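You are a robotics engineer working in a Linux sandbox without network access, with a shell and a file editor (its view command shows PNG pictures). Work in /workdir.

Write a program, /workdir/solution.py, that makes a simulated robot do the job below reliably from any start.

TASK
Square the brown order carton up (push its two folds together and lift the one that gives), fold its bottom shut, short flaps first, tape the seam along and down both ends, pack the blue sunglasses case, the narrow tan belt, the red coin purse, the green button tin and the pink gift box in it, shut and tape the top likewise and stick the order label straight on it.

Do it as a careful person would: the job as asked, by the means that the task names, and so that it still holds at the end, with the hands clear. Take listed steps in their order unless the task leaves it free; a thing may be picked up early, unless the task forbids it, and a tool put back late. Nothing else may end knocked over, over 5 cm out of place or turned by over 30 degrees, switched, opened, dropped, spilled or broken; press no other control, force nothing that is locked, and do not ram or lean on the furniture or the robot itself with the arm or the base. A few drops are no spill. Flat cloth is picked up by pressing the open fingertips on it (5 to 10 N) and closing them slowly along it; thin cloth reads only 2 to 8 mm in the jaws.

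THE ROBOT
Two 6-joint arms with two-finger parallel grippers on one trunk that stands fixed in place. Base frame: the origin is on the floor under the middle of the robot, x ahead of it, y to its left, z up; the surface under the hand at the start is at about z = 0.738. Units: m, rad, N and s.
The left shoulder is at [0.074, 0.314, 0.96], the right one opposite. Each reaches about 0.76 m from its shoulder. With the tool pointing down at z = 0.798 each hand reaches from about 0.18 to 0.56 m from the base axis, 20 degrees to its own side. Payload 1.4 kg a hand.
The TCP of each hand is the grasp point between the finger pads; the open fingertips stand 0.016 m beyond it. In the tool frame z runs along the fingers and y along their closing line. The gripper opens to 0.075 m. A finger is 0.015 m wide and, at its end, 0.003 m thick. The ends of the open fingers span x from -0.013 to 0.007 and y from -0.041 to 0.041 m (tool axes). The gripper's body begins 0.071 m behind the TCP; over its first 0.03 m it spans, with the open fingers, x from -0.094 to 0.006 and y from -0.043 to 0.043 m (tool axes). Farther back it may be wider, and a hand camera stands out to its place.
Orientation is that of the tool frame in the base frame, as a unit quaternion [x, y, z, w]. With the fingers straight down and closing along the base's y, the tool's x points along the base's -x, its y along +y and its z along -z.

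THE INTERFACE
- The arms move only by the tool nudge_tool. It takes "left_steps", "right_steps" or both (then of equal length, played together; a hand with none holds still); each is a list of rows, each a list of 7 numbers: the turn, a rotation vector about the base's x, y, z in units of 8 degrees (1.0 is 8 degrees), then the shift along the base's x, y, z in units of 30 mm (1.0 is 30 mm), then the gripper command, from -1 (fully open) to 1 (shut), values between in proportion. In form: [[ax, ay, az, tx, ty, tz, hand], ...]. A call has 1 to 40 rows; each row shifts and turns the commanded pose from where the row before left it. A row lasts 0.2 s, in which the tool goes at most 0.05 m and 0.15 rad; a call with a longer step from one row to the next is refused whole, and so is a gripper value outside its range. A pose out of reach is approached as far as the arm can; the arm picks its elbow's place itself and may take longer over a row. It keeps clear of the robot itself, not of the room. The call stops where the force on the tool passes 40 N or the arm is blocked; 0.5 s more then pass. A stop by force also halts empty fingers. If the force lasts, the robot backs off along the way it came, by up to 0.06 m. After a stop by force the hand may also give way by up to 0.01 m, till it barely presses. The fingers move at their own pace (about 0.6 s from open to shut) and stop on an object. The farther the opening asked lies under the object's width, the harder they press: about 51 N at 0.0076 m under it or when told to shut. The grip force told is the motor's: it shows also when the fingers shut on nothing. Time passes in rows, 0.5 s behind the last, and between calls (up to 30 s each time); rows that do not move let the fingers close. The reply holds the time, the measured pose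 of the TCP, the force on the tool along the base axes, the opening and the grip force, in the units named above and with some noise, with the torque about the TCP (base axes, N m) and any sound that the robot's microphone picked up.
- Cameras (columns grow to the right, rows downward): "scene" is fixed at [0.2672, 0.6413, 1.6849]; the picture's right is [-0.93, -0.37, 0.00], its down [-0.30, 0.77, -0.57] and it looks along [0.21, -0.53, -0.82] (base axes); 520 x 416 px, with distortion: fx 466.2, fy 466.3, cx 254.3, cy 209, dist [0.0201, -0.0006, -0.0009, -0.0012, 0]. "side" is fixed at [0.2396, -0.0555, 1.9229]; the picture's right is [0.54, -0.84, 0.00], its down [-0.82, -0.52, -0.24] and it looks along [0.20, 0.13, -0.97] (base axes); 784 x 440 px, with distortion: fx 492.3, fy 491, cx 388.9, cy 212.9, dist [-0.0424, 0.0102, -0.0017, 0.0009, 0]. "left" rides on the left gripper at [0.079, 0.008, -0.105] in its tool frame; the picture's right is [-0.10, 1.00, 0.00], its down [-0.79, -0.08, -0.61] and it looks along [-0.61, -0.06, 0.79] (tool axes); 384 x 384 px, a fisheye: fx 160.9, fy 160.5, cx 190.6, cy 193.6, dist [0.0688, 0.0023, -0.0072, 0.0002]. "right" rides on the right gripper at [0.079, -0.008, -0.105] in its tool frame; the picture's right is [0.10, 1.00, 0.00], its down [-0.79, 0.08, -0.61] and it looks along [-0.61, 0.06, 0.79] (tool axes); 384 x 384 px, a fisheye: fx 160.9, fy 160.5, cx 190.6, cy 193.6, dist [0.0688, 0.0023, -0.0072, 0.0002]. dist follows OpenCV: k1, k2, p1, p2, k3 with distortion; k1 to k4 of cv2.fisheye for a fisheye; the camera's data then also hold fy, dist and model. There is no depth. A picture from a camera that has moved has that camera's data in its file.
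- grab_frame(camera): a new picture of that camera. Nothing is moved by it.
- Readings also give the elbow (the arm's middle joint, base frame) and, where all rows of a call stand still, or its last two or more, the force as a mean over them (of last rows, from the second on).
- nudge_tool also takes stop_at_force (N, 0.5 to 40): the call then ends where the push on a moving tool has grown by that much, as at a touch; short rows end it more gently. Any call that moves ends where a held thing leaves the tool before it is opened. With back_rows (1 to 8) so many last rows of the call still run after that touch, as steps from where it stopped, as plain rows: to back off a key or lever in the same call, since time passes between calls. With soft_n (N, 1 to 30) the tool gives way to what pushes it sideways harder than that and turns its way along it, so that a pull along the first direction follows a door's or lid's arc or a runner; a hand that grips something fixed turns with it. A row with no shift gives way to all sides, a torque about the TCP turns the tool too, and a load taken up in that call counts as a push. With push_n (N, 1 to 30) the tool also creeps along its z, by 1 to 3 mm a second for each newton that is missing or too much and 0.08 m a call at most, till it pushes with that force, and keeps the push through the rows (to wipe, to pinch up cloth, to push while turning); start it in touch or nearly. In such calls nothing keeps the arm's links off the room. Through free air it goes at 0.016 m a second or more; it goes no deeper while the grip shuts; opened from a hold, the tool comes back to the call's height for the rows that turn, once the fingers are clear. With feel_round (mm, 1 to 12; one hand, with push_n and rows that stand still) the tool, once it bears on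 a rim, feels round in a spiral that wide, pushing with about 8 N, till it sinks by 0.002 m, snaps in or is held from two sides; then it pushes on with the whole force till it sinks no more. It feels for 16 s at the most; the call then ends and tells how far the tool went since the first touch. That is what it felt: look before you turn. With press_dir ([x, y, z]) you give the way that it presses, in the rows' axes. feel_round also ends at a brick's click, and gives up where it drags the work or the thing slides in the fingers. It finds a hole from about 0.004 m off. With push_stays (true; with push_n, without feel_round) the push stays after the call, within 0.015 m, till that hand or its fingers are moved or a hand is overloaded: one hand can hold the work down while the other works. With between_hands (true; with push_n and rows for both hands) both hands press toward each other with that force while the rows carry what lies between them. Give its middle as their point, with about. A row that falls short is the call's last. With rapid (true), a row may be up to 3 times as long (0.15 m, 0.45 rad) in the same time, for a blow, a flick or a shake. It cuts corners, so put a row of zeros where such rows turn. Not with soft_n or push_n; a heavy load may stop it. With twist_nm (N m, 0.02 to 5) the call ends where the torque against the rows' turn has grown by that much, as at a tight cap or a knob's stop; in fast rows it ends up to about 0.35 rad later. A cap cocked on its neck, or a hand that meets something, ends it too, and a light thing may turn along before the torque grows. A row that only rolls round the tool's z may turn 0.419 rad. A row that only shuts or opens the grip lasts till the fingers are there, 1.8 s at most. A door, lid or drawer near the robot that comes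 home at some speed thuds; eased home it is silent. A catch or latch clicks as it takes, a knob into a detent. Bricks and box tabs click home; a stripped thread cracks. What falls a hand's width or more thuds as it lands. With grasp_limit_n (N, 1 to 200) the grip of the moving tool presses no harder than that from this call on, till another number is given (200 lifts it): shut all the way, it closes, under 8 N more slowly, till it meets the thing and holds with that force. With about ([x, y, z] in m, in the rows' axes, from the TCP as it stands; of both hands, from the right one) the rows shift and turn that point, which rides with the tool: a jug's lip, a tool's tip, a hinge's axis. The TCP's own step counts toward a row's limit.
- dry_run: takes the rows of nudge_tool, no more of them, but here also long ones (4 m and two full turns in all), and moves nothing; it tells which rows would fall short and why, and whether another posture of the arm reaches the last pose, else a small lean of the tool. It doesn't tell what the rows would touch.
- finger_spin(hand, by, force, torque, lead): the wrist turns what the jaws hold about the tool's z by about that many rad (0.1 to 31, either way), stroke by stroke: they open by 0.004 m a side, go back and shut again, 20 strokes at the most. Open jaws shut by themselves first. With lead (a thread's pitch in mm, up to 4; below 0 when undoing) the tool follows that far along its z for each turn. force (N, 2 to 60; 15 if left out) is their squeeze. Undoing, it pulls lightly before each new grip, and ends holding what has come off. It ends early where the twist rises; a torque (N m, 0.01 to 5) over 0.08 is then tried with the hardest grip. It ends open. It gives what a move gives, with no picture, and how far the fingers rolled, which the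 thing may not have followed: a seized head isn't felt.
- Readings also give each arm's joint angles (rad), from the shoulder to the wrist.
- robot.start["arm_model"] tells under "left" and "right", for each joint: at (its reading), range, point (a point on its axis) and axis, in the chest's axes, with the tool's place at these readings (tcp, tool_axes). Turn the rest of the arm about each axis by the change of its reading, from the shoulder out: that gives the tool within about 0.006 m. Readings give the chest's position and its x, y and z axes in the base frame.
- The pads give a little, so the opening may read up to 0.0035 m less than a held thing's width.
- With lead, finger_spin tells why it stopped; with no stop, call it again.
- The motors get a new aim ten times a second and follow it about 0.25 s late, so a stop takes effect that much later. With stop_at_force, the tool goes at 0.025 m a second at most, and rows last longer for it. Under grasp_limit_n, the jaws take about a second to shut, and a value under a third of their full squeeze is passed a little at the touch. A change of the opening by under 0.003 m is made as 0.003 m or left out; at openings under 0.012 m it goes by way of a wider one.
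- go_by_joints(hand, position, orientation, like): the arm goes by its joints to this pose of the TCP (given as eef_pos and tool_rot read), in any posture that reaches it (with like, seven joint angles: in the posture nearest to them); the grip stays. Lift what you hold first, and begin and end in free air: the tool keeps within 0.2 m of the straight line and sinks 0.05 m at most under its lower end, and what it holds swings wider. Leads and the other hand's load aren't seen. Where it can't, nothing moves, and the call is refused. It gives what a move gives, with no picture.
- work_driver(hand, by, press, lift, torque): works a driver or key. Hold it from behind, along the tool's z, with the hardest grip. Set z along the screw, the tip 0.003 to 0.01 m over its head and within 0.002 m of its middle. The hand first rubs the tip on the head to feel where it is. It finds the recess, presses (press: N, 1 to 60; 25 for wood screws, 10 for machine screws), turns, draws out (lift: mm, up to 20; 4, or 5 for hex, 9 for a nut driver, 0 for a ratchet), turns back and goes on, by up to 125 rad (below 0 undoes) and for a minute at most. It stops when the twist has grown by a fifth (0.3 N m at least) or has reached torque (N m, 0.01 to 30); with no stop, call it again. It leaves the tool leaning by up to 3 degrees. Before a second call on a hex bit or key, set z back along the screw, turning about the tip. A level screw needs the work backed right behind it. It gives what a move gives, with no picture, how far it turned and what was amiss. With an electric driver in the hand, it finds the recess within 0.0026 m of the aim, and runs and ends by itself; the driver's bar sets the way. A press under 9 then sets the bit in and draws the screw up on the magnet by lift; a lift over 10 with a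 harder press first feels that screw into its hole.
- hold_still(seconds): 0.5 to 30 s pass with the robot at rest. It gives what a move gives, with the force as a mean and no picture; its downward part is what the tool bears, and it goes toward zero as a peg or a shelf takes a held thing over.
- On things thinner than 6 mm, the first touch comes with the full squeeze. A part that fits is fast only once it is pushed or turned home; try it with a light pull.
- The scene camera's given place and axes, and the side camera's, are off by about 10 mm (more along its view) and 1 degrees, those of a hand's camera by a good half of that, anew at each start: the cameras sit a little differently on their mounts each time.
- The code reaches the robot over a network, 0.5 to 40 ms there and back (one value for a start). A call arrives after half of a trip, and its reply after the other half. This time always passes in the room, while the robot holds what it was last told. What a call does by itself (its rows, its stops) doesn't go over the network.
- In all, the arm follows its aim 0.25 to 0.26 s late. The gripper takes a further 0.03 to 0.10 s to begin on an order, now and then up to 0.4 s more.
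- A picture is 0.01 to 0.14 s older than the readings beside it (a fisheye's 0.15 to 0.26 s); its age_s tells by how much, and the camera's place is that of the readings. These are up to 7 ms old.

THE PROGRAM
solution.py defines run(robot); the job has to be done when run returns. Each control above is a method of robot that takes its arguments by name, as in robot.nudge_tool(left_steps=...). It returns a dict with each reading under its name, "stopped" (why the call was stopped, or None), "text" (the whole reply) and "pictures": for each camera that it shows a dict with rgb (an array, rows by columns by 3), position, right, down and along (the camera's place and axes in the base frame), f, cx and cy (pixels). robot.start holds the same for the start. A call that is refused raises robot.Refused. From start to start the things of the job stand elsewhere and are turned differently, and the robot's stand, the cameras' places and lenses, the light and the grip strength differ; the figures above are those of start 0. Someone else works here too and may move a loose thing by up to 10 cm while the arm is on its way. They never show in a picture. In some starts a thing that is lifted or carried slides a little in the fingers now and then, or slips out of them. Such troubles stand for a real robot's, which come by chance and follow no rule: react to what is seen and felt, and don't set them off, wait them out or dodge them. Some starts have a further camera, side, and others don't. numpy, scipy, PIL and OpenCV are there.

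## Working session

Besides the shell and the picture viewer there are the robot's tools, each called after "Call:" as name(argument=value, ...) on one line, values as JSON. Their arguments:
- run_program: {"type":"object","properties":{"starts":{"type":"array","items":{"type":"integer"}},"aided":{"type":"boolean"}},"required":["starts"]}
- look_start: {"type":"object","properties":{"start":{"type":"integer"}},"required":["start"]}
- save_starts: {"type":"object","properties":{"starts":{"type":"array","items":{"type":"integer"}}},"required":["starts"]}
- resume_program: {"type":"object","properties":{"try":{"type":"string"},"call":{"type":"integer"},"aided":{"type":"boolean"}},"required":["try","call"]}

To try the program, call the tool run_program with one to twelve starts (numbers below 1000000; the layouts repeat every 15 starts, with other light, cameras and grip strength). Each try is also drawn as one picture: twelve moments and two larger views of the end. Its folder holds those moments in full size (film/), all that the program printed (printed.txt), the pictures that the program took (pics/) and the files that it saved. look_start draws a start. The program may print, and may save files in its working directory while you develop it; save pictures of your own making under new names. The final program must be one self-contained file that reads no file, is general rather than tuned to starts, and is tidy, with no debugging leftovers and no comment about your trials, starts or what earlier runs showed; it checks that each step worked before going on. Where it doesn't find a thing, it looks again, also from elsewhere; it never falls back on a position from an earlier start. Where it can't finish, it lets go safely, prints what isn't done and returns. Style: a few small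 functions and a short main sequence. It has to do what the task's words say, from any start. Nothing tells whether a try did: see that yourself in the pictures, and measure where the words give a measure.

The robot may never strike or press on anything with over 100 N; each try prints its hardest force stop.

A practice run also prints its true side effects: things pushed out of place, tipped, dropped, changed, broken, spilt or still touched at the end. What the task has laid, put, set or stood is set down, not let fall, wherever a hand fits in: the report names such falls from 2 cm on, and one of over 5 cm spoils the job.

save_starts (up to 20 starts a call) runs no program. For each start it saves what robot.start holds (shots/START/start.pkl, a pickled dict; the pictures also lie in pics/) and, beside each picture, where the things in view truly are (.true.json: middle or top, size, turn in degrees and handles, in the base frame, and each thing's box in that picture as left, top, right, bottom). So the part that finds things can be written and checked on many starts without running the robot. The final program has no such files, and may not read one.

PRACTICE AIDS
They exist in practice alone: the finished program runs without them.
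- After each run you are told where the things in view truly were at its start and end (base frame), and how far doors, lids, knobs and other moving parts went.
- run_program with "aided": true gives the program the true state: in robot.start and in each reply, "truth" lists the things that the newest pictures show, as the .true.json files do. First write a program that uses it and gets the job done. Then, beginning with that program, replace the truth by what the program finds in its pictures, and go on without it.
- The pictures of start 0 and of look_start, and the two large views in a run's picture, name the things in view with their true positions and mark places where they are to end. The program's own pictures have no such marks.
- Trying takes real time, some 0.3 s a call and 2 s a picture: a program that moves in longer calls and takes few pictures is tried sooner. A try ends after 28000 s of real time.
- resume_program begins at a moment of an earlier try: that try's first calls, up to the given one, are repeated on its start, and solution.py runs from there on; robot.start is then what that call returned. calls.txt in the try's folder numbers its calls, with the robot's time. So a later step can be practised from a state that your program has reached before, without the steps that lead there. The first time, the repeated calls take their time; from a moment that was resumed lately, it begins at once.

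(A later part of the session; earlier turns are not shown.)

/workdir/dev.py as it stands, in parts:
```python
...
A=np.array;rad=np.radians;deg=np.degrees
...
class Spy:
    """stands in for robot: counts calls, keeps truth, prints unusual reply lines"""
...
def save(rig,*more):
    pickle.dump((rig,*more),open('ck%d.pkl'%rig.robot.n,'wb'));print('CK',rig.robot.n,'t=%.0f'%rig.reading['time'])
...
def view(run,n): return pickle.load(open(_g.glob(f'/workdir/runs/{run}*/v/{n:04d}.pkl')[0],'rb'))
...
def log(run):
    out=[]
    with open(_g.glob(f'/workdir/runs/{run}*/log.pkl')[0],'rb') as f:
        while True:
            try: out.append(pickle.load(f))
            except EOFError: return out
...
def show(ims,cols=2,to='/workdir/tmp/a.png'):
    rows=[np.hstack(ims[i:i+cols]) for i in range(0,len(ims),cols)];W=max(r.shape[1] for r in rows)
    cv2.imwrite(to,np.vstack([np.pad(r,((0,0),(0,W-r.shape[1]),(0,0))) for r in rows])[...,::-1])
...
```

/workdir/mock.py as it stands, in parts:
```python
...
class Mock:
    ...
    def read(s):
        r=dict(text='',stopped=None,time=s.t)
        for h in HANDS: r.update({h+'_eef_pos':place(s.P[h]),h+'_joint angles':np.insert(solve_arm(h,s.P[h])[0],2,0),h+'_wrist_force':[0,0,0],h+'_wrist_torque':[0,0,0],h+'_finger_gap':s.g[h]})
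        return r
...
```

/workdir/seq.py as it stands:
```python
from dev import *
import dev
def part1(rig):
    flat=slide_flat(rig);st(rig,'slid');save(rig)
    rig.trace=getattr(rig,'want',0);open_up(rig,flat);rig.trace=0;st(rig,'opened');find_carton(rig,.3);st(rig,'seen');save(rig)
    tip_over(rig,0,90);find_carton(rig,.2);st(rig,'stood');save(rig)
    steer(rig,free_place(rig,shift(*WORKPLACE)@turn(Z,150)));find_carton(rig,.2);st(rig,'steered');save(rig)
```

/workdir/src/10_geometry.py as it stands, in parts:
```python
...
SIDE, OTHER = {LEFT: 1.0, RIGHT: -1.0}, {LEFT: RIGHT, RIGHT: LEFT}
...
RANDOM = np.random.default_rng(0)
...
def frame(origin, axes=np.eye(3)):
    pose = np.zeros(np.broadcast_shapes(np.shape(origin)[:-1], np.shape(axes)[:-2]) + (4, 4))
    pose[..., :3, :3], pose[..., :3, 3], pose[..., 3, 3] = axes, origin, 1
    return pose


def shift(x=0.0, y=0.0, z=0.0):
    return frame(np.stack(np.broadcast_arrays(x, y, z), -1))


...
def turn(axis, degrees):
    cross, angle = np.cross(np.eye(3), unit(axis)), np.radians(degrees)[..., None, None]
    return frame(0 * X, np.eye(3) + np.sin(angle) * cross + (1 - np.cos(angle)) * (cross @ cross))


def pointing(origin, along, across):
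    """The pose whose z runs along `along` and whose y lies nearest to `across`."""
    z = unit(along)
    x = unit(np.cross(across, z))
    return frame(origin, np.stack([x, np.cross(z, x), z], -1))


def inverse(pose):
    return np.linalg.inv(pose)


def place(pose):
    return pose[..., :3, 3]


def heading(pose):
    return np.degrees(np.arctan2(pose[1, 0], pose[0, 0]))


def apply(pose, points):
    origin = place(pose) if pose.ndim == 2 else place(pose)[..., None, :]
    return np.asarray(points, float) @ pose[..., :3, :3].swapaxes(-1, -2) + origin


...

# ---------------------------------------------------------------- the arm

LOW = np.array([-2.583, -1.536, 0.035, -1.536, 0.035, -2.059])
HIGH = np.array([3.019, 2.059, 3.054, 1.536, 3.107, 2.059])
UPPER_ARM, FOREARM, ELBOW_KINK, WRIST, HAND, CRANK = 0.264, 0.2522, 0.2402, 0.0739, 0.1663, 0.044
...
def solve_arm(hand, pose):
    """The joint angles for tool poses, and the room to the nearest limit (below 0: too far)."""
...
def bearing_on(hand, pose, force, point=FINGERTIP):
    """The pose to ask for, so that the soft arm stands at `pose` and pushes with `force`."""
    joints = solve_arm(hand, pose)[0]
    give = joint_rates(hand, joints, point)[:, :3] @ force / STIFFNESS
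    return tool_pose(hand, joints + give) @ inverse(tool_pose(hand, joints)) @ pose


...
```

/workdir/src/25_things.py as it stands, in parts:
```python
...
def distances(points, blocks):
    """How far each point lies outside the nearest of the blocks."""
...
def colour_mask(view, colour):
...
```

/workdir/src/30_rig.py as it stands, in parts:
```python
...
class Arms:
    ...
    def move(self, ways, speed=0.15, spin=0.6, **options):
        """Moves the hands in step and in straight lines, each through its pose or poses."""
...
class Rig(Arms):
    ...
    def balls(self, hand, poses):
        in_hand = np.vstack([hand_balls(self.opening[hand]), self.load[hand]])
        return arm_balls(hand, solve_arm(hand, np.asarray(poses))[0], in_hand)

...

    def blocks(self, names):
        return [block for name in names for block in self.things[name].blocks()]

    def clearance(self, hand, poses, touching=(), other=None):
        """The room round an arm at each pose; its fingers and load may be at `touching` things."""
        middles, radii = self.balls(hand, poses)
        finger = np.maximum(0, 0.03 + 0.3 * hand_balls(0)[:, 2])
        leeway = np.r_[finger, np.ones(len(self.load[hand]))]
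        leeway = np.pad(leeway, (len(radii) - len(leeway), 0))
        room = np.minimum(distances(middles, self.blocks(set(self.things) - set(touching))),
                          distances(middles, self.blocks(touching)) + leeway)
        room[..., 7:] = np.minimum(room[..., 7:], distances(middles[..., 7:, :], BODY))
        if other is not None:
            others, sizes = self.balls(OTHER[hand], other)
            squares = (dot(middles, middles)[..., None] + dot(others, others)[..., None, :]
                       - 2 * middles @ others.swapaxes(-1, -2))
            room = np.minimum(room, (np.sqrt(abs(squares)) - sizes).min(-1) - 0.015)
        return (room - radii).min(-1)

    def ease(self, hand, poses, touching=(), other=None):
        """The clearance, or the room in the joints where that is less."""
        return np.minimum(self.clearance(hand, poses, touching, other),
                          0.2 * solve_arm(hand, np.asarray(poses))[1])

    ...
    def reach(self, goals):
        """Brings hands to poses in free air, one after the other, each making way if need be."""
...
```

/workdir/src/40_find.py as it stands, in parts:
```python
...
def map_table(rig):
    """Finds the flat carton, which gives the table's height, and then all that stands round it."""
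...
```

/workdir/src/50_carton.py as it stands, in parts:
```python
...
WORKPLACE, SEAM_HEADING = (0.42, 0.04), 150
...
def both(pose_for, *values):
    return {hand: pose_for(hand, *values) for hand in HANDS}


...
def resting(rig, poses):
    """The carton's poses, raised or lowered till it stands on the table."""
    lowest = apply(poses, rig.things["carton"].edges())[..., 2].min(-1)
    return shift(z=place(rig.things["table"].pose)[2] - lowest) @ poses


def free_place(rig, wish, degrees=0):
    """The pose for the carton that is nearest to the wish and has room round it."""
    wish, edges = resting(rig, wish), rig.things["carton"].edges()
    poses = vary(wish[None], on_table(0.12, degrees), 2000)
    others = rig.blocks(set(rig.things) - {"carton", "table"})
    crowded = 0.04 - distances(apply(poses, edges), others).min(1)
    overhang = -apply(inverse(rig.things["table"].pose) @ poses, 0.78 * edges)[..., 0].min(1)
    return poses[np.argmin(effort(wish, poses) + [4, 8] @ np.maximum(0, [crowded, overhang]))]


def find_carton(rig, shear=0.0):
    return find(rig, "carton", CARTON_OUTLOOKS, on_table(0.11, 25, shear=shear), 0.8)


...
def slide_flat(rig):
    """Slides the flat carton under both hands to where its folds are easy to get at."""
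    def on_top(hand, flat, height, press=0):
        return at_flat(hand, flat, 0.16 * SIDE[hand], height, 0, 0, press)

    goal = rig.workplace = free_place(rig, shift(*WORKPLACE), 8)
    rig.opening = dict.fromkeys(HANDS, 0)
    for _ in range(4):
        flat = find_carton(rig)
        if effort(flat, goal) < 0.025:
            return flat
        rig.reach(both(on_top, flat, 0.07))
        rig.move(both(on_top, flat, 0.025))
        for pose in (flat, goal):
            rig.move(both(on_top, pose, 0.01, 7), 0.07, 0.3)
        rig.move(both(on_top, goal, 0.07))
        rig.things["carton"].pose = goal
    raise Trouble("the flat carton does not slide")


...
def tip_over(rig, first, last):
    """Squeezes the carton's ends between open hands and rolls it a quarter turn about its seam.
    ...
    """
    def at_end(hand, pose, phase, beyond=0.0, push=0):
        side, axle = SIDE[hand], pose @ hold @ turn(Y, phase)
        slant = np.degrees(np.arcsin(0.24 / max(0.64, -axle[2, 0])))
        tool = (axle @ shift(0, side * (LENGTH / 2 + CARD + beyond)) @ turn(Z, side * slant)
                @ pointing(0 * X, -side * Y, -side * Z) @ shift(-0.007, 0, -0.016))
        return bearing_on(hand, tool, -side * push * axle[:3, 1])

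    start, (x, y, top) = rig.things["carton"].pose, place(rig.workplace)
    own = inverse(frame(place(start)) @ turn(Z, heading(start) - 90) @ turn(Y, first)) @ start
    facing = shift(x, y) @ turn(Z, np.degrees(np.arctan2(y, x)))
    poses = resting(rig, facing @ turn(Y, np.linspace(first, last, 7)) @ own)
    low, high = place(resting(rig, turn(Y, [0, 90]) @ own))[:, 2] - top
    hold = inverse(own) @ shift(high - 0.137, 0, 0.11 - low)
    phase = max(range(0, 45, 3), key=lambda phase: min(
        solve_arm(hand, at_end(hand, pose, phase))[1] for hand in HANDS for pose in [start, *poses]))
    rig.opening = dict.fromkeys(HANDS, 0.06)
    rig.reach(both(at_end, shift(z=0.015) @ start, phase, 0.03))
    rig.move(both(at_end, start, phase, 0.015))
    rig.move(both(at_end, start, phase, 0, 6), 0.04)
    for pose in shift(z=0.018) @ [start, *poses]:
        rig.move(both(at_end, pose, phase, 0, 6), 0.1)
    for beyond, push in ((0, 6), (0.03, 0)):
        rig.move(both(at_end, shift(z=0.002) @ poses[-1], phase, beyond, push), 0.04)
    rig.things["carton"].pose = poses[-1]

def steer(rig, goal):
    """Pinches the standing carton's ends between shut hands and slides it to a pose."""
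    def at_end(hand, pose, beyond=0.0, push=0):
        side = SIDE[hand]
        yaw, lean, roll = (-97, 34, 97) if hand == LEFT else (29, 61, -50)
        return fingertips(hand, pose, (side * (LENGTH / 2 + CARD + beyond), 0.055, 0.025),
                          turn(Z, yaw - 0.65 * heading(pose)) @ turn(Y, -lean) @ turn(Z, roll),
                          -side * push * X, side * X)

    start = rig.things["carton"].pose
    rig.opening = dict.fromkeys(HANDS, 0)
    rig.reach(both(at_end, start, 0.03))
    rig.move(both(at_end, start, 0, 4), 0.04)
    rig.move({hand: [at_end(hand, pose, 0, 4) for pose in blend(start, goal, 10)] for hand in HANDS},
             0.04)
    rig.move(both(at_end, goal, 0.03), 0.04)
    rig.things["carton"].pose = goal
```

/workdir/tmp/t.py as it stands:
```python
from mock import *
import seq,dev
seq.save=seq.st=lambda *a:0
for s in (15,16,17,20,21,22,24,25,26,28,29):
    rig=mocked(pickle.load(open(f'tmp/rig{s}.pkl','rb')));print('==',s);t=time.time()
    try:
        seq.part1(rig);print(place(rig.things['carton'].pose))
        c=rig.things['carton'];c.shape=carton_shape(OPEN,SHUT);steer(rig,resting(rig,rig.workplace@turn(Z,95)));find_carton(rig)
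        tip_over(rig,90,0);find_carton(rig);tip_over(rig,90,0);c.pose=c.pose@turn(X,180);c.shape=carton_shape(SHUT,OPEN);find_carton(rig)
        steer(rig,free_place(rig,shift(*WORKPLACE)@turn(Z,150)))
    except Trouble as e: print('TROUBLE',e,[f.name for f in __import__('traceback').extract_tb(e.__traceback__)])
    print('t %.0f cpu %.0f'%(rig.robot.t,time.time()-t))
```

```bash
cd /workdir && python3 - <<'E'
p='src/50_carton.py';s=open(p).read()
a=s.index('    def at_end(hand, pose, phase');b=s.index('    rig.opening = dict.fromkeys(HANDS, 0.06)')
s=s[:a]+'''    def at_end(hand, pose, phase, beyond=0.0, push=0):
        side = SIDE[hand]
        axle = pose @ hold @ turn(Y, phase) @ shift(0, side * (LENGTH / 2 + CARD + beyond))
        slant = np.degrees(np.arcsin(0.24 / max(0.64, -axle[2, 0])))
        attitude = turn(Z, 300 * beyond * side) @ axle @ turn(Z, slant * side)
        tool = pointing(place(axle), *-side * attitude[:3, 1:3].T) @ shift(-0.007, 0, -0.016)
        return bearing_on(hand, tool, -side * push * axle[:3, 1]) if push else tool

    def quarter(yaw):
        return resting(rig, shift(x, y) @ turn(Z, yaw) @ turn(Y, np.linspace(first, last, 7)) @ own)

    def room(poses, phase):
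        return min(solve_arm(hand, at_end(hand, pose, phase))[1]
                   for hand in HANDS for pose in [start, *poses[::3]])

    start, (x, y, top) = rig.things["carton"].pose, place(rig.workplace)
    own = inverse(frame(place(start)) @ turn(Z, heading(start) - 90) @ turn(Y, first)) @ start
    low, high = place(resting(rig, turn(Y, [0, 90]) @ own))[:, 2] - top
    hold = inverse(own) @ shift(high - 0.137, 0, 0.11 - low)
    poses, phase = max(itertools.product(map(quarter, range(-9, 10, 3)), range(0, 45, 3)),
                       key=lambda choice: room(*choice))
'''+s[b:]
open(p,'w').write(s)
p='tmp/t.py';s=open(p).read()
s=s.replace("resting(rig,rig.workplace@turn(Z,95))","rig.stood")
open(p,'w').write(s)
p='seq.py';s=open(p).read()
s=s.replace("tip_over(rig,0,90);","tip_over(rig,0,90);rig.stood=rig.things['carton'].pose;")
open(p,'w').write(s)
E
./py tmp/t.py 2>&1 | cut -c1-170 | grep -v "^TROUB" | head -70
```

```text
== 15
[0.447 0.041 0.871]
!! reach ['move', 'tip_over', '<module>'] left 4 5 0.01 [-0.1    0.872  2.543 -1.522  0.438  1.619]
t 190 cpu 6
== 16
[0.421 0.038 0.886]
!! near ['go', '_go2', 'reach'] right 18 19 0.001 body/board
!! near ['move', 'steer', '<module>'] right 0 5 0.002 body/board
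t 194 cpu 7
== 17
[0.419 0.037 0.873]
!! reach ['move', 'tip_over', '<module>'] left 4 5 0.01 [-0.186  0.839  2.658 -1.529  0.405  1.594]
!! near ['move', 'steer', '<module>'] left 5 6 0.001 body/board
t 190 cpu 7
== 20
[0.418 0.041 0.885]
t 187 cpu 7
== 21
!! reach ['move', 'tip_over', 'part1'] right 2 3 -0.04 [ 0.333  0.788  1.694 -0.066  0.323  2.103]
!! reach ['move', 'tip_over', 'part1'] left 2 3 -0.06 [-0.447  0.89   1.55   1.6    0.39   0.696]
!! reach ['move', 'tip_over', 'part1'] right 2 3 -0.14 [0.332 0.813 1.618 0.153 0.284 2.196]
!! reach ['move', 'tip_over', 'part1'] left 2 3 -0.13 [-0.446  0.944  1.517  1.667  0.443  0.869]
!! reach ['move', 'tip_over', 'part1'] right 2 3 -0.18 [0.331 0.873 1.517 0.415 0.254 2.235]
!! reach ['move', 'tip_over', 'part1'] left 2 3 -0.18 [-0.443  1.021  1.47   1.716  0.506  1.052]
!! reach ['move', 'tip_over', 'part1'] right 0 3 -0.16 [0.331 0.91  1.463 0.537 0.248 2.219]
!! reach ['move', 'tip_over', 'part1'] left 0 2 -0.16 [-0.443  1.042  1.466  1.698  0.506  1.052]
!! reach ['move', 'tip_over', 'part1'] right 1 2 -0.12 [0.33  1.032 1.339 0.754 0.237 2.177]
!! reach ['move', 'tip_over', 'part1'] left 0 5 -0.12 [-0.465  1.048  1.491  1.656  0.497  1.064]
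!! reach ['move', 'tip_over', 'part1'] right 4 5 -0.53 [0.268 0.857 1.735 0.144 0.264 2.585]
!! reach ['go', '_go2', 'go_near'] left 0 7 0.01 [-0.575  0.9    1.638  1.522  0.473  1.076]
!! reach ['go', '_go2', 'go_near'] right 0 10 -0.45 [0.27  0.772 1.784 0.147 0.317 2.511]
[0.417 0.069 0.882]
  WHY goal right room -0.39 [ 0.3  0.8  1.9 -0.4  0.4  2.5] [] all 18 | from right room 0.64  [] all 90
t 141 cpu 6
== 22
[0.431 0.038 0.884]
t 189 cpu 7
== 24
[0.42  0.039 0.877]
t 188 cpu 6
== 25
[0.42  0.04  0.883]
!! reach ['move', 'tip_over', '<module>'] left 4 5 -0.0 [-0.283  0.794  2.7   -1.537  0.365  1.55 ]
t 190 cpu 6
== 26
!! reach ['move', 'tip_over', 'part1'] right 4 5 0.01 [0.068 0.931 1.605 0.565 0.243 2.045]
[0.458 0.035 0.875]
  WHY goal right room -0.00 [0.1 0.9 1.7 0.4 0.2 2.1] [] all 22 | from right room 0.63  [] all 91
t 134 cpu 5
== 28
[0.476 0.021 0.884]
!! reach ['move', 'tip_over', '<module>'] left 4 5 0.02 [-0.244  0.854  2.465 -1.52   0.35   1.55 ]
t 187 cpu 7
== 29
[0.422 0.014 0.88 ]
t 199 cpu 8
```

```bash
cd /workdir && python3 - <<'E'
p='src/10_geometry.py';s=open(p).read()
s=s.replace('''

# ---------------------------------------------------------------- the arm
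''','''

def search(cost, usual, spread, rounds=500):
    """The values within a spread of the usual ones that cost least; straying costs a little."""
    best, least = np.zeros(len(usual)), cost(*usual)
    for scale in np.geomspace(1, 0.03, rounds):
        trial = np.clip(best + scale * RANDOM.normal(size=len(best)), -1, 1)
        price = cost(*(usual + trial * spread)) + 0.002 * trial @ trial
        if price < least:
            best, least = trial, price
    return usual + best * spread


# ---------------------------------------------------------------- the arm
''')
open(p,'w').write(s)
p='src/30_rig.py';s=open(p).read()
a=s.index('    def blocks(self, names)');b=s.index('        room[..., 7:] =')
s=s[:a]+'''    def blocks(self, but=()):
        return [block for name, thing in self.things.items() if name not in but
                for block in thing.blocks()]

    def clearance(self, hand, poses, but=(), other=None):
        """The room between an arm at each pose and the robot and all things but some."""
        middles, radii = self.balls(hand, poses)
        room = distances(middles, self.blocks(but))
'''+s[b:]
s=s.replace("def ease(self, hand, poses, touching=(), other=None)","def ease(self, hand, poses, but=(), other=None)").replace("self.clearance(hand, poses, touching, other),\n                          0.2 *","self.clearance(hand, poses, but, other),\n                          0.12 *")
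open(p,'w').write(s)
p='src/50_carton.py';s=open(p).read()
a=s.index('def free_place');b=s.index('def find_carton')
s=s[:a]+'''def misplaced(rig, name, pose, margin=0.04):
    """How much a thing at this pose would crowd the others or hang over the table's edge."""
    edges = rig.things[name].edges()
    crowding = margin - distances(apply(pose, edges), rig.blocks(but=[name, "table"])).min()
    overhang = -apply(inverse(rig.things["table"].pose) @ pose, 0.78 * edges)[:, 0].min()
    return max(0, crowding) + 2 * max(0, overhang)


def free_place(rig, yaw, leeway=0):
    """A pose for the carton with about that heading, in easy reach and with room round it."""
    def pose(x, y, yaw):
        return shift(x, y, height) @ turn(Z, yaw)

    height = place(resting(rig, np.eye(4)))[2]
    return pose(*search(lambda *values: misplaced(rig, "carton", pose(*values)),
                        (*WORKPLACE, yaw), (0.1, 0.15, leeway)))


'''+s[b:]
s=s.replace("goal = rig.workplace = free_place(rig, shift(*WORKPLACE), 8)","goal = free_place(rig, 0, 6)")
a=s.index('    def at_end(hand, pose, phase');b=s.index('def steer')
s=s[:a]+'''    def at_end(hand, axle, beyond=0.0, push=0):
        side = SIDE[hand]
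        axle = axle @ shift(0, side * (LENGTH / 2 + CARD + beyond))
        slant = np.degrees(np.arcsin(0.24 / np.maximum(0.64, -axle[..., 2, 0])))
        axes = -side * (axle @ turn(Z, slant * side))[..., :3, :3]
        tool = pointing(place(axle), axes[..., 1], axes[..., 2]) @ shift(-0.007, 0, -0.016)
        return bearing_on(hand, tool, -side * push * axle[:3, 1]) if push else tool

    def plan(x, y, yaw, phase, grip_low, grip_high):
        poses = resting(rig, shift(x, y) @ turn(Z, yaw) @ turn(Y, np.linspace(first, last, 7)) @ own)
        hold = inverse(own) @ shift(high - grip_high, 0, grip_low - low) @ turn(Y, phase)
        way = [start, *(shift(z=0.018) @ [start, *poses]), shift(z=0.002) @ poses[-1]]
        return poses[-1], way @ hold

    def cost(*values):
        end, axles = plan(*values)
        ease = min(rig.ease(hand, np.vstack([at_end(hand, axles), at_end(hand, axles[[0, -1]], 0.025)]),
                            ["carton"]).min() for hand in HANDS)
        return misplaced(rig, "carton", end, 0.02) + max(0, 0.02 - ease)

    start = rig.things["carton"].pose
    own = inverse(frame(place(start)) @ turn(Z, heading(start) - 90) @ turn(Y, first)) @ start
    low, high = place(resting(rig, turn(Y, [0, 90]) @ own) - rig.things["table"].pose)[:, 2]
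    end, axles = plan(*search(cost, (0.42, 0, 0, 20, 0.11, 0.135), (0.1, 0.15, 12, 20, 0.02, 0.015)))
    rig.opening = dict.fromkeys(HANDS, 0.055)
    rig.reach(both(at_end, axles[0], 0.025))
    rig.move(both(at_end, axles[0], 0, 6), 0.04)
    for axle in axles[1:-1]:
        rig.move(both(at_end, axle, 0, 6), 0.1)
    rig.move(both(at_end, axles[-1], 0, 6), 0.04)
    rig.move(both(at_end, axles[-1], 0.025), 0.04)
    rig.things["carton"].pose = end


'''+s[b:]
open(p,'w').write(s)
for p in('seq.py','tmp/t.py'):
    s=open(p).read();s=s.replace("free_place(rig,shift(*WORKPLACE)@turn(Z,150))","free_place(rig,150)");open(p,'w').write(s)
E
./py tmp/t.py 2>&1 | cut -c1-170 | grep -v "^TROUB" | head -70
```

```text
== 15
[0.445 0.038 0.871]
t 191 cpu 11
== 16
[0.42  0.04  0.886]
t 188 cpu 11
== 17
[0.42  0.04  0.873]
!! near ['move', 'steer', '<module>'] left 5 6 0.001 body/board
t 187 cpu 12
== 20
[0.42  0.04  0.885]
t 188 cpu 12
== 21
[0.415 0.066 0.882]
t 192 cpu 11
== 22
[0.43  0.034 0.884]
t 190 cpu 11
== 24
[0.42  0.04  0.877]
t 192 cpu 12
== 25
[0.42  0.04  0.883]
t 190 cpu 12
== 26
[0.457 0.034 0.875]
t 192 cpu 11
== 28
[0.476 0.034 0.884]
t 192 cpu 12
== 29
[0.421 0.012 0.88 ]
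t 192 cpu 12
```

```bash
cd /workdir && cat > solution.py <<'E'
import sys; sys.path.insert(0,'/workdir')
from seq import *
def run(robot):
    rig=Rig(Spy(robot));map_table(rig);save(rig)
    try: part1(rig)
    except Trouble as e: print('TROUBLE',e)
E
```

```text
(no output)
```

Call:
run_program(starts=[17,21,28], aided=true)

```text
start 17: the program ran to its end; ended at 192 s after 112 calls; force stops 0; side effects: none; picture: runs/056_start17/film.png
truly, at the start (base frame, m): brown order carton middle [0.393, 0.117, 0.738], turned -79.0 degrees; blue sunglasses case middle [0.454, 0.428, 0.757], turned 132.0 degrees; brown order carton inside top [0.349, 0.109, 0.824], turned -79.0 degrees; narrow tan belt middle [0.422, 0.337, 0.754], turned 129.0 degrees; red coin purse middle [0.495, 0.513, 0.752], turned 134.0 degrees; green button tin middle [0.359, 0.415, 0.751], turned 149.0 degrees; pink gift box middle [0.555, 0.439, 0.755], turned 123.0 degrees; order label middle [0.429, -0.47, 0.811], turned -97.0 degrees; brown order carton back bottom flap middle [0.332, -0.067, 0.747], turned to 0.0 degrees (shut 90.0, open 0.0); brown order carton front bottom flap middle [0.301, 0.099, 0.738], turned to 0.0 degrees (shut 90.0, open 0.0); brown order carton left bottom flap middle [0.298, 0.135, 0.744], turned to 0.0 degrees (shut 90.0, open 0.0); brown order carton back wall middle [0.425, -0.05, 0.747], turned to 178.0 degrees (shut 90.0, open 0.0); brown order carton left wall middle [0.387, 0.151, 0.744], turned to 2.0 degrees (shut 90.0, open 0.0); brown order carton back top flap middle [0.517, -0.033, 0.747], turned to 0.0 degrees (shut 90.0, open 0.0); brown order carton front top flap middle [0.486, 0.134, 0.738], turned to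 0.0 degrees (shut 90.0, open 0.0); brown order carton left top flap middle [0.475, 0.168, 0.744], turned to 0.0 degrees (shut 90.0, open 0.0)
truly, at the end (base frame, m): brown order carton middle [0.43, 0.083, 0.738], turned -41.0 degrees; blue sunglasses case middle [0.454, 0.428, 0.757], turned 132.0 degrees; narrow tan belt middle [0.422, 0.337, 0.754], turned 129.0 degrees; red coin purse middle [0.495, 0.513, 0.752], turned 134.0 degrees; green button tin middle [0.359, 0.415, 0.751], turned 149.0 degrees; pink gift box middle [0.555, 0.439, 0.755], turned 123.0 degrees; order label middle [0.429, -0.47, 0.811], turned -97.0 degrees; brown order carton left top flap middle [0.408, 0.22, 0.823], turned to 0.9 degrees (shut 90.0, open 0.0); brown order carton back bottom flap middle [0.391, -0.008, 0.909], turned to -0.0 degrees (shut 90.0, open 0.0); brown order carton left wall middle [0.349, 0.153, 0.823], turned to 79.7 degrees (shut 90.0, open 0.0); brown order carton back top flap middle [0.514, 0.134, 0.909], turned to 0.1 degrees (shut 90.0, open 0.0); brown order carton back wall middle [0.452, 0.063, 0.909], turned to 100.3 degrees (shut 90.0, open 0.0); brown order carton left bottom flap middle [0.291, 0.084, 0.823], turned to 1.5 degrees (shut 90.0, open 0.0); brown order carton right bottom flap middle [0.474, -0.074, 0.823], turned to 1.4 degrees (shut 90.0, open 0.0); brown order carton right wall middle [0.533, -0.006, 0.823], turned to 79.7 degrees (shut 90.0, open 0.0); brown order carton front top flap middle [0.491, 0.154, 0.738], turned to 0.2 degrees (shut 90.0, open 0.0)
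truly, parts that move: brown order carton back bottom flap turns from 90 (shut) to 0 (open) degrees: 0 at the start, 0 to 0.1 on the way, -0 at the end; brown order carton front bottom flap turns from 90 (shut) to 0 (open) degrees: 0 at the start, 0 to 0.7 on the way, 0.7 at the end; brown order carton left bottom flap turns from 90 (shut) to 0 (open) degrees: 0 at the start, 0 to 4.8 on the way, 1.5 at the end; brown order carton back wall turns from 90 (shut) to 0 (open) degrees: 178 at the start, 45 to 178 on the way, 100.3 at the end; brown order carton left wall turns from 90 (shut) to 0 (open) degrees: 2 at the start, 2 to 135 on the way, 79.7 at the end; brown order carton back top flap turns from 90 (shut) to 0 (open) degrees: 0 at the start, 0 to 0.1 on the way, 0.1 at the end; brown order carton front top flap turns from 90 (shut) to 0 (open) degrees: 0 at the start, 0 to 0.2 on the way, 0.2 at the end; brown order carton left top flap turns from 90 (shut) to 0 (open) degrees: 0 at the start, 0 to 0.9 on the way, 0.9 at the end
  see 32 table 0.65  [0.215 0.   ] -2  moved 35 
  see 32 board 0.85  [ 0.659 -0.063] -1  moved 111 
  gauge [-8 -3  0] [ 0.  0. -1.] [ 4. -5. -2. -6.  0.  2.]
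CK 32 t=31
  see 38 carton 0.85  [0.403 0.023] 10  moved 1 err [ 0 -1  0] [0.  0.  0.8]
  see 50 carton 0.78 NO [0.421 0.002] -0  moved 0 err [ 9 -9  0] [ 0.   0.  -0.2]
  see 56 carton 0.82  [0.411 0.009] 1  moved 12 err [-1 -2  0] [0.  0.  0.4]
56 slid L[1 0 1] R[-2  0  1] | lw=2 [0.419, 0.106, 0.738] -89.0 0
CK 56 t=75
76 opened L[0 0 0] R[-1  1 -1] | lw=83 [0.416, 0.029, 0.738] -91.0 0
  see 82 carton 0.86  [0.416 0.011] 89 skew 6 moved 5 err [7 1 1] [-1.   0.   0.1]
82 seen L[ 0  0 -1] R[1 0 0] | lw=83 [0.416, 0.029, 0.738] -91.0 0
CK 82 t=140
  see 101 carton 0.85  [0.386 0.015] 85 skew 10 moved 33 err [-26 -11  47] [ 1.7 90.  -4.6]
101 stood L[1 1 0] R[ 2 -1  0] | lw=89 [0.419, 0.036, 0.738] -87.0 0
CK 101 t=170
  see 112 carton 0.83  [0.446 0.045] 125 skew 11 moved 27 err [ 12 -17  48] [-60.8  66.6  -9.5]
112 steered L[-1 -2 -1] R[-1  0 -1] | lw=79 [0.43, 0.083, 0.738] -41.0 0
CK 112 t=192

start 21: the program ran to its end; ended at 201 s after 118 calls; force stops 0; side effects: none; picture: runs/056_start21/film.png
truly, at the start (base frame, m): brown order carton middle [0.425, 0.238, 0.742], turned -64.0 degrees; blue sunglasses case middle [0.5, 0.589, 0.761], turned 24.0 degrees; brown order carton inside top [0.385, 0.218, 0.829], turned -64.0 degrees; narrow tan belt middle [0.423, 0.647, 0.758], turned 21.0 degrees; red coin purse middle [0.568, 0.524, 0.756], turned 26.0 degrees; green button tin middle [0.516, 0.684, 0.756], turned 41.0 degrees; pink gift box middle [0.48, 0.489, 0.759], turned 15.0 degrees; order label middle [0.55, -0.355, 0.815], turned -52.0 degrees; brown order carton back bottom flap middle [0.415, 0.044, 0.752], turned to 0.0 degrees (shut 90.0, open 0.0); brown order carton front bottom flap middle [0.34, 0.197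, 0.742], turned to 0.0 degrees (shut 90.0, open 0.0); brown order carton left bottom flap middle [0.329, 0.23, 0.749], turned to 0.0 degrees (shut 90.0, open 0.0); brown order carton back wall middle [0.499, 0.085, 0.752], turned to 178.0 degrees (shut 90.0, open 0.0); brown order carton left wall middle [0.409, 0.269, 0.749], turned to 2.0 degrees (shut 90.0, open 0.0); cream picking tray middle [0.501, 0.587, 0.746], turned 21.0 degrees; brown order carton back top flap middle [0.584, 0.126, 0.752], turned to 0.0 degrees (shut 90.0, open 0.0); brown order carton front top flap middle [0.509, 0.279, 0.742], turned to 0.0 degrees (shut 90.0, open 0.0)
truly, at the end (base frame, m): brown order carton middle [0.38, 0.075, 0.742], turned -45.0 degrees; blue sunglasses case middle [0.5, 0.589, 0.761], turned 24.0 degrees; brown order carton inside top [0.348, 0.044, 0.829], turned -45.0 degrees; narrow tan belt middle [0.423, 0.647, 0.758], turned 21.0 degrees; red coin purse middle [0.568, 0.524, 0.756], turned 26.0 degrees; green button tin middle [0.516, 0.684, 0.756], turned 41.0 degrees; pink gift box middle [0.48, 0.489, 0.759], turned 15.0 degrees; order label middle [0.55, -0.355, 0.815], turned -52.0 degrees; brown order carton left top flap middle [0.375, 0.208, 0.826], turned to 1.3 degrees (shut 90.0, open 0.0); brown order carton back bottom flap middle [0.346, -0.024, 0.909], turned to -0.0 degrees (shut 90.0, open 0.0); brown order carton left wall middle [0.311, 0.145, 0.826], turned to 73.9 degrees (shut 90.0, open 0.0); brown order carton back top flap middle [0.479, 0.108, 0.909], turned to -0.0 degrees (shut 90.0, open 0.0); brown order carton back wall middle [0.413, 0.042, 0.909], turned to 106.1 degrees (shut 90.0, open 0.0); brown order carton left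 bottom flap middle [0.247, 0.082, 0.826], turned to 1.1 degrees (shut 90.0, open 0.0); brown order carton right bottom flap middle [0.417, -0.091, 0.825], turned to 0.0 degrees (shut 90.0, open 0.0); brown order carton front top flap middle [0.446, 0.141, 0.742], turned to 0.1 degrees (shut 90.0, open 0.0)
truly, parts that move: brown order carton back bottom flap turns from 90 (shut) to 0 (open) degrees: 0 at the start, 0 to 0 on the way, -0 at the end; brown order carton front bottom flap turns from 90 (shut) to 0 (open) degrees: 0 at the start, 0 to 0.3 on the way, 0.2 at the end; brown order carton left bottom flap turns from 90 (shut) to 0 (open) degrees: 0 at the start, 0 to 4.9 on the way, 1.1 at the end; brown order carton back wall turns from 90 (shut) to 0 (open) degrees: 178 at the start, 45 to 178 on the way, 106.1 at the end; brown order carton left wall turns from 90 (shut) to 0 (open) degrees: 2 at the start, 2 to 135 on the way, 73.9 at the end; brown order carton back top flap turns from 90 (shut) to 0 (open) degrees: 0 at the start, -0.1 to 0 on the way, -0 at the end; brown order carton front top flap turns from 90 (shut) to 0 (open) degrees: 0 at the start, 0 to 0.1 on the way, 0.1 at the end; brown order carton left top flap turns from 90 (shut) to 0 (open) degrees: 0 at the start, 0 to 2.2 on the way, 1.3 at the end
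  see 32 table 0.69  [0.297 0.   ] 8  moved 47 
  see 32 board 0.81  [0.724 0.175] -2  moved 177 
  gauge [11 -8  5] [0.  0.  2.5] [ 7. -1.  1. -8.  3. -1.]
CK 32 t=31
  see 38 carton 0.79 NO [0.465 0.173] 29  moved 0 err [0 0 0] [0.  0.  0.2]
  see 44 carton 0.90  [0.467 0.174] 29  moved 2 err [2 1 0] [0. 0. 0.]
  see 56 carton 0.77 NO [0.415 0.142] 1  moved 0 err [-12   0   0] [0.  0.  2.1]
  see 62 carton 0.83  [0.429 0.145] -2  moved 15 err [2 2 0] [ 0.   0.  -0.7]
62 slid L[1 0 0] R[-1  0 -1] | lw=2 [0.429, 0.217, 0.742] -94.0 0
CK 62 t=83
82 opened L[-2 -2  1] R[2 2 1] | lw=83 [0.426, 0.141, 0.742] -95.0 0
  see 88 carton 0.91  [0.431 0.144] 88 skew 6 moved 2 err [1 2 0] [-1.   0.  -0.4]
88 seen L[2 0 0] R[2 1 1] | lw=83 [0.426, 0.141, 0.742] -95.0 0
CK 88 t=148
  see 107 carton 0.84  [0.379 0.066] 114 skew -8 moved 10 err [ 8  3 47] [ 24.8 -86.7  11.2]
107 stood L[1 1 0] R[ 2 -1  1] | lw=88 [0.363, 0.057, 0.742] -84.0 0
CK 107 t=179
  see 118 carton 0.84  [0.39 0.09] 124 skew -8 moved 38 err [-14  22  50] [-59.   68.1  -9.7]
118 steered L[ 0 -2  0] R[ 1 -1  1] | lw=73 [0.38, 0.075, 0.742] -45.0 0
CK 118 t=201

start 28: the program ran to its end; ended at 85 s after 62 calls; force stops 0; side effects: none; picture: runs/056_start28/film.png
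truly, at the start (base frame, m): blue sunglasses case middle [0.588, 0.422, 0.768], turned 101.0 degrees; brown order carton inside top [0.482, 0.123, 0.836], turned -92.0 degrees; narrow tan belt middle [0.514, 0.36, 0.765], turned 98.0 degrees; red coin purse middle [0.667, 0.474, 0.763], turned 103.0 degrees; green button tin middle [0.499, 0.459, 0.763], turned 118.0 degrees; pink gift box middle [0.681, 0.38, 0.766], turned 92.0 degrees; order label middle [0.55, -0.449, 0.822], turned -92.0 degrees; brown order carton back bottom flap middle [0.428, -0.045, 0.759], turned to 0.0 degrees (shut 90.0, open 0.0); brown order carton right bottom flap middle [0.431, -0.081, 0.752], turned to -0.0 degrees (shut 90.0, open 0.0); brown order carton front bottom flap middle [0.433, 0.124, 0.749], turned to 0.0 degrees (shut 90.0, open 0.0); brown order carton left bottom flap middle [0.438, 0.159, 0.756], turned to 0.0 degrees (shut 90.0, open 0.0); brown order carton back wall middle [0.522, -0.048, 0.759], turned to 178.0 degrees (shut 90.0, open 0.0); brown order carton right wall middle [0.521, -0.083, 0.752], turned to 2.0 degrees (shut 90.0, open 0.0); brown order carton left wall middle [0.527, 0.157, 0.756], turned to 2.0 degrees (shut 90.0, open 0.0); brown order carton back top flap middle [0.616, -0.05, 0.759], turned to 0.0 degrees (shut 90.0, open 0.0); brown order carton right top flap middle [0.611, -0.085, 0.752], turned to -0.0 degrees (shut 90.0, open 0.0)
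truly, at the end (base frame, m): brown order carton middle [0.487, 0.129, 0.749], turned -92.0 degrees; blue sunglasses case middle [0.588, 0.422, 0.768], turned 101.0 degrees; brown order carton inside top [0.443, 0.13, 0.836], turned -92.0 degrees; narrow tan belt middle [0.514, 0.36, 0.765], turned 98.0 degrees; red coin purse middle [0.667, 0.474, 0.763], turned 103.0 degrees; green button tin middle [0.499, 0.459, 0.763], turned 118.0 degrees; pink gift box middle [0.681, 0.38, 0.766], turned 92.0 degrees; order label middle [0.55, -0.449, 0.822], turned -92.0 degrees; brown order carton left wall middle [0.488, 0.164, 0.756], turned to 2.0 degrees (shut 90.0, open 0.0); cream picking tray middle [0.591, 0.422, 0.753], turned 98.0 degrees; brown order carton left bottom flap middle [0.398, 0.167, 0.756], turned to 0.0 degrees (shut 90.0, open 0.0); brown order carton left top flap middle [0.578, 0.161, 0.756], turned to 0.0 degrees (shut 90.0, open 0.0); brown order carton front bottom flap middle [0.393, 0.132, 0.749], turned to 0.0 degrees (shut 90.0, open 0.0); brown order carton right bottom flap middle [0.391, -0.073, 0.752], turned to -0.0 degrees (shut 90.0, open 0.0); brown order carton back bottom flap middle [0.388, -0.038, 0.759], turned to 0.0 degrees (shut 90.0, open 0.0); brown order carton front top flap middle [0.581, 0.126, 0.749], turned to 0.0 degrees (shut 90.0, open 0.0)
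truly, parts that move: brown order carton back bottom flap turns from 90 (shut) to 0 (open) degrees: 0 at the start, 0 to 0 on the way, 0 at the end; brown order carton right bottom flap turns from 90 (shut) to 0 (open) degrees: -0 at the start, -0 to -0 on the way, -0 at the end; brown order carton front bottom flap turns from 90 (shut) to 0 (open) degrees: 0 at the start, 0 to 0 on the way, 0 at the end; brown order carton left bottom flap turns from 90 (shut) to 0 (open) degrees: 0 at the start, 0 to 0 on the way, 0 at the end; brown order carton back wall turns from 90 (shut) to 0 (open) degrees: 178 at the start, 178 to 178 on the way, 178 at the end; brown order carton right wall turns from 90 (shut) to 0 (open) degrees: 2 at the start, 2 to 2 on the way, 2 at the end; brown order carton left wall turns from 90 (shut) to 0 (open) degrees: 2 at the start, 2 to 2 on the way, 2 at the end; brown order carton back top flap turns from 90 (shut) to 0 (open) degrees: 0 at the start, 0 to 0 on the way, 0 at the end
  see 32 table 0.83  [0.358 0.   ] -3  moved 108 
  see 32 board 0.81  [0.8   0.011] -1  moved 51 
  gauge [3 6 1] [ 0.   0.  -1.6] [ 2. -0. -3. -4. -1. -1.]
CK 32 t=31
  see 38 carton 0.89  [0.53  0.027] -2  moved 2 err [ 1 -2  0] [0.  0.  1.6]
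  see 50 carton 0.80 NO [0.473 0.036] -0  moved 0 err [-15   0   0] [0.  0.  2.9]
  see 56 carton 0.75 NO [0.473 0.036] -0  moved 0 
  see 62 carton 0.71 NO [0.473 0.036] -0  moved 0 err [-15   0   0] [0.  0.  2.9]
TROUBLE the carton is not to be seen
```

```bash
cd /workdir && cat > tmp/lg.py <<'E'
from dev import *
run,a,b=sys.argv[1],int(sys.argv[2]),int(sys.argv[3])
for l in log(run):
    if a<=l['n']<=b:
        r=l['r'];T=l['truth'];c=T.get('brown order carton',{})
        print(l['n'],*[f"{h[0].upper()}{(place(l['felt'][h]@FINGERTIP)*1000).round().astype(int)} F{A(r[h+'_wrist_force']).round().astype(int)}" for h in HANDS],' '.join(''.join(w[0] for w in k.split())+'=%d'%t['now'] for k,t in sorted(T.items()) if 'now' in t and abs(t['now'])>2.9 and k not in('back wall','right wall')),c.get('centre',''),c.get('yaw',''),c.get('tilt',''))
E
./py tmp/lg.py 056_start17 83 97; python3 mont.py -c 2 runs/056_start17/v/fit0082.png runs/056_start28/v/fit0050.png 2>&1 | tail -1; cat mont.py
```

```text
83 L[427 165 863] F[0 0 1] R[ 385 -146  991] F[ 1 -1  0] lw=83 [0.416, 0.029, 0.738] -91.0 0
84 L[427 165 863] F[0 1 2] R[ 416 -141  862] F[1 0 0] lw=83 [0.416, 0.029, 0.738] -91.0 0
85 L[421 137 864] F[0 2 2] R[ 412 -114  863] F[ 0 -2  0] lw=87 [0.417, 0.026, 0.738] -91.0 0
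86 L[420 137 881] F[ 0  0 -2] R[ 413 -113  881] F[ 1  0 -1] lw=88 [0.416, 0.022, 0.738] -90.0 0
87 L[414 153 880] F[ 0  0 -2] R[422 -97 884] F[-1  0  1] lw=89 [0.418, 0.034, 0.738] -88.0 0
88 L[424 153 912] F[ 0  0 -2] R[431 -96 911] F[ 0  0 -1] lw=90 [0.418, 0.035, 0.738] -87.0 0
89 L[435 153 930] F[ 1  0 -1] R[442 -95 931] F[0 0 0] lw=89 [0.419, 0.036, 0.738] -87.0 0
90 L[443 153 935] F[-2 -2  1] R[450 -94 938] F[-2  1  0] lw=89 [0.419, 0.036, 0.738] -87.0 0
91 L[448 153 930] F[-2 -1  0] R[454 -94 931] F[-3  1  0] lw=89 [0.419, 0.036, 0.738] -87.0 0
92 L[452 153 914] F[-2 -1  0] R[457 -94 914] F[-1  1  1] lw=89 [0.419, 0.036, 0.738] -87.0 0
93 L[452 152 889] F[-1  2  3] R[458 -93 891] F[-3 -1  1] lw=89 [0.419, 0.036, 0.738] -87.0 0
94 L[451 152 873] F[0 0 2] R[458 -94 875] F[-1  0  2] lw=89 [0.419, 0.036, 0.738] -87.0 0
95 L[452 179 871] F[-2 -2  0] R[ 461 -121  872] F[-2  1  1] lw=89 [0.419, 0.036, 0.738] -87.0 0
96 L[ 391  204 1004] F[ 2  1 -1] R[ 461 -122  872] F[-2  1  0] lw=89 [0.419, 0.036, 0.738] -87.0 0
#!/usr/bin/env python3
"""mont.py [-c cols] [-h height] file[:x0,y0,x1,y1] ... -> tmp/a.png"""
import sys,cv2,numpy as np,os
a=sys.argv[1:];cols=2;H=600
while a[0] in('-c','-h'):
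    if a[0]=='-c':cols=int(a[1])
    else:H=int(a[1])
    a=a[2:]
ims=[]
for f in a:
    box=None
    if ':' in f: f,box=f.split(':');box=list(map(int,box.split(',')))
    im=cv2.imread(f)
    if box: im=im[box[1]:box[3],box[0]:box[2]]
    s=H/im.shape[0]
    im=cv2.resize(im,(int(im.shape[1]*s),H),interpolation=cv2.INTER_CUBIC if s>1 else cv2.INTER_AREA)
    cv2.putText(im,os.path.basename(f)[:-4],(3,14),0,0.5,(0,255,255),1)
    ims.append(im)
rows=[np.hstack(ims[i:i+cols]) for i in range(0,len(ims),cols)]
W=max(r.shape[1] for r in rows)
cv2.imwrite('/workdir/tmp/a.png',np.vstack([np.pad(r,((0,0),(0,W-r.shape[1]),(0,0))) for r in rows]))
```

```bash
cd /workdir && cat > tmp/s.py <<'E'
from dev import *
ims=[]
for run,ns in(('056_start17',(79,82,98,101)),('056_start28',(47,50,59,62))):
    V=[view(run,n) for n in ns]
    ims+=[cv2.resize(v.rgb,(300,300),interpolation=3) for v in V]
    ims+=[cv2.resize((np.dstack([colour_mask(v,'card')*255,colour_mask(v,'table')*120,255*(1-v.clear)])).astype(np.uint8),(300,300),interpolation=3) for v in V]
show(ims,4)
E
./py tmp/s.py
```

```text
(no output)
```

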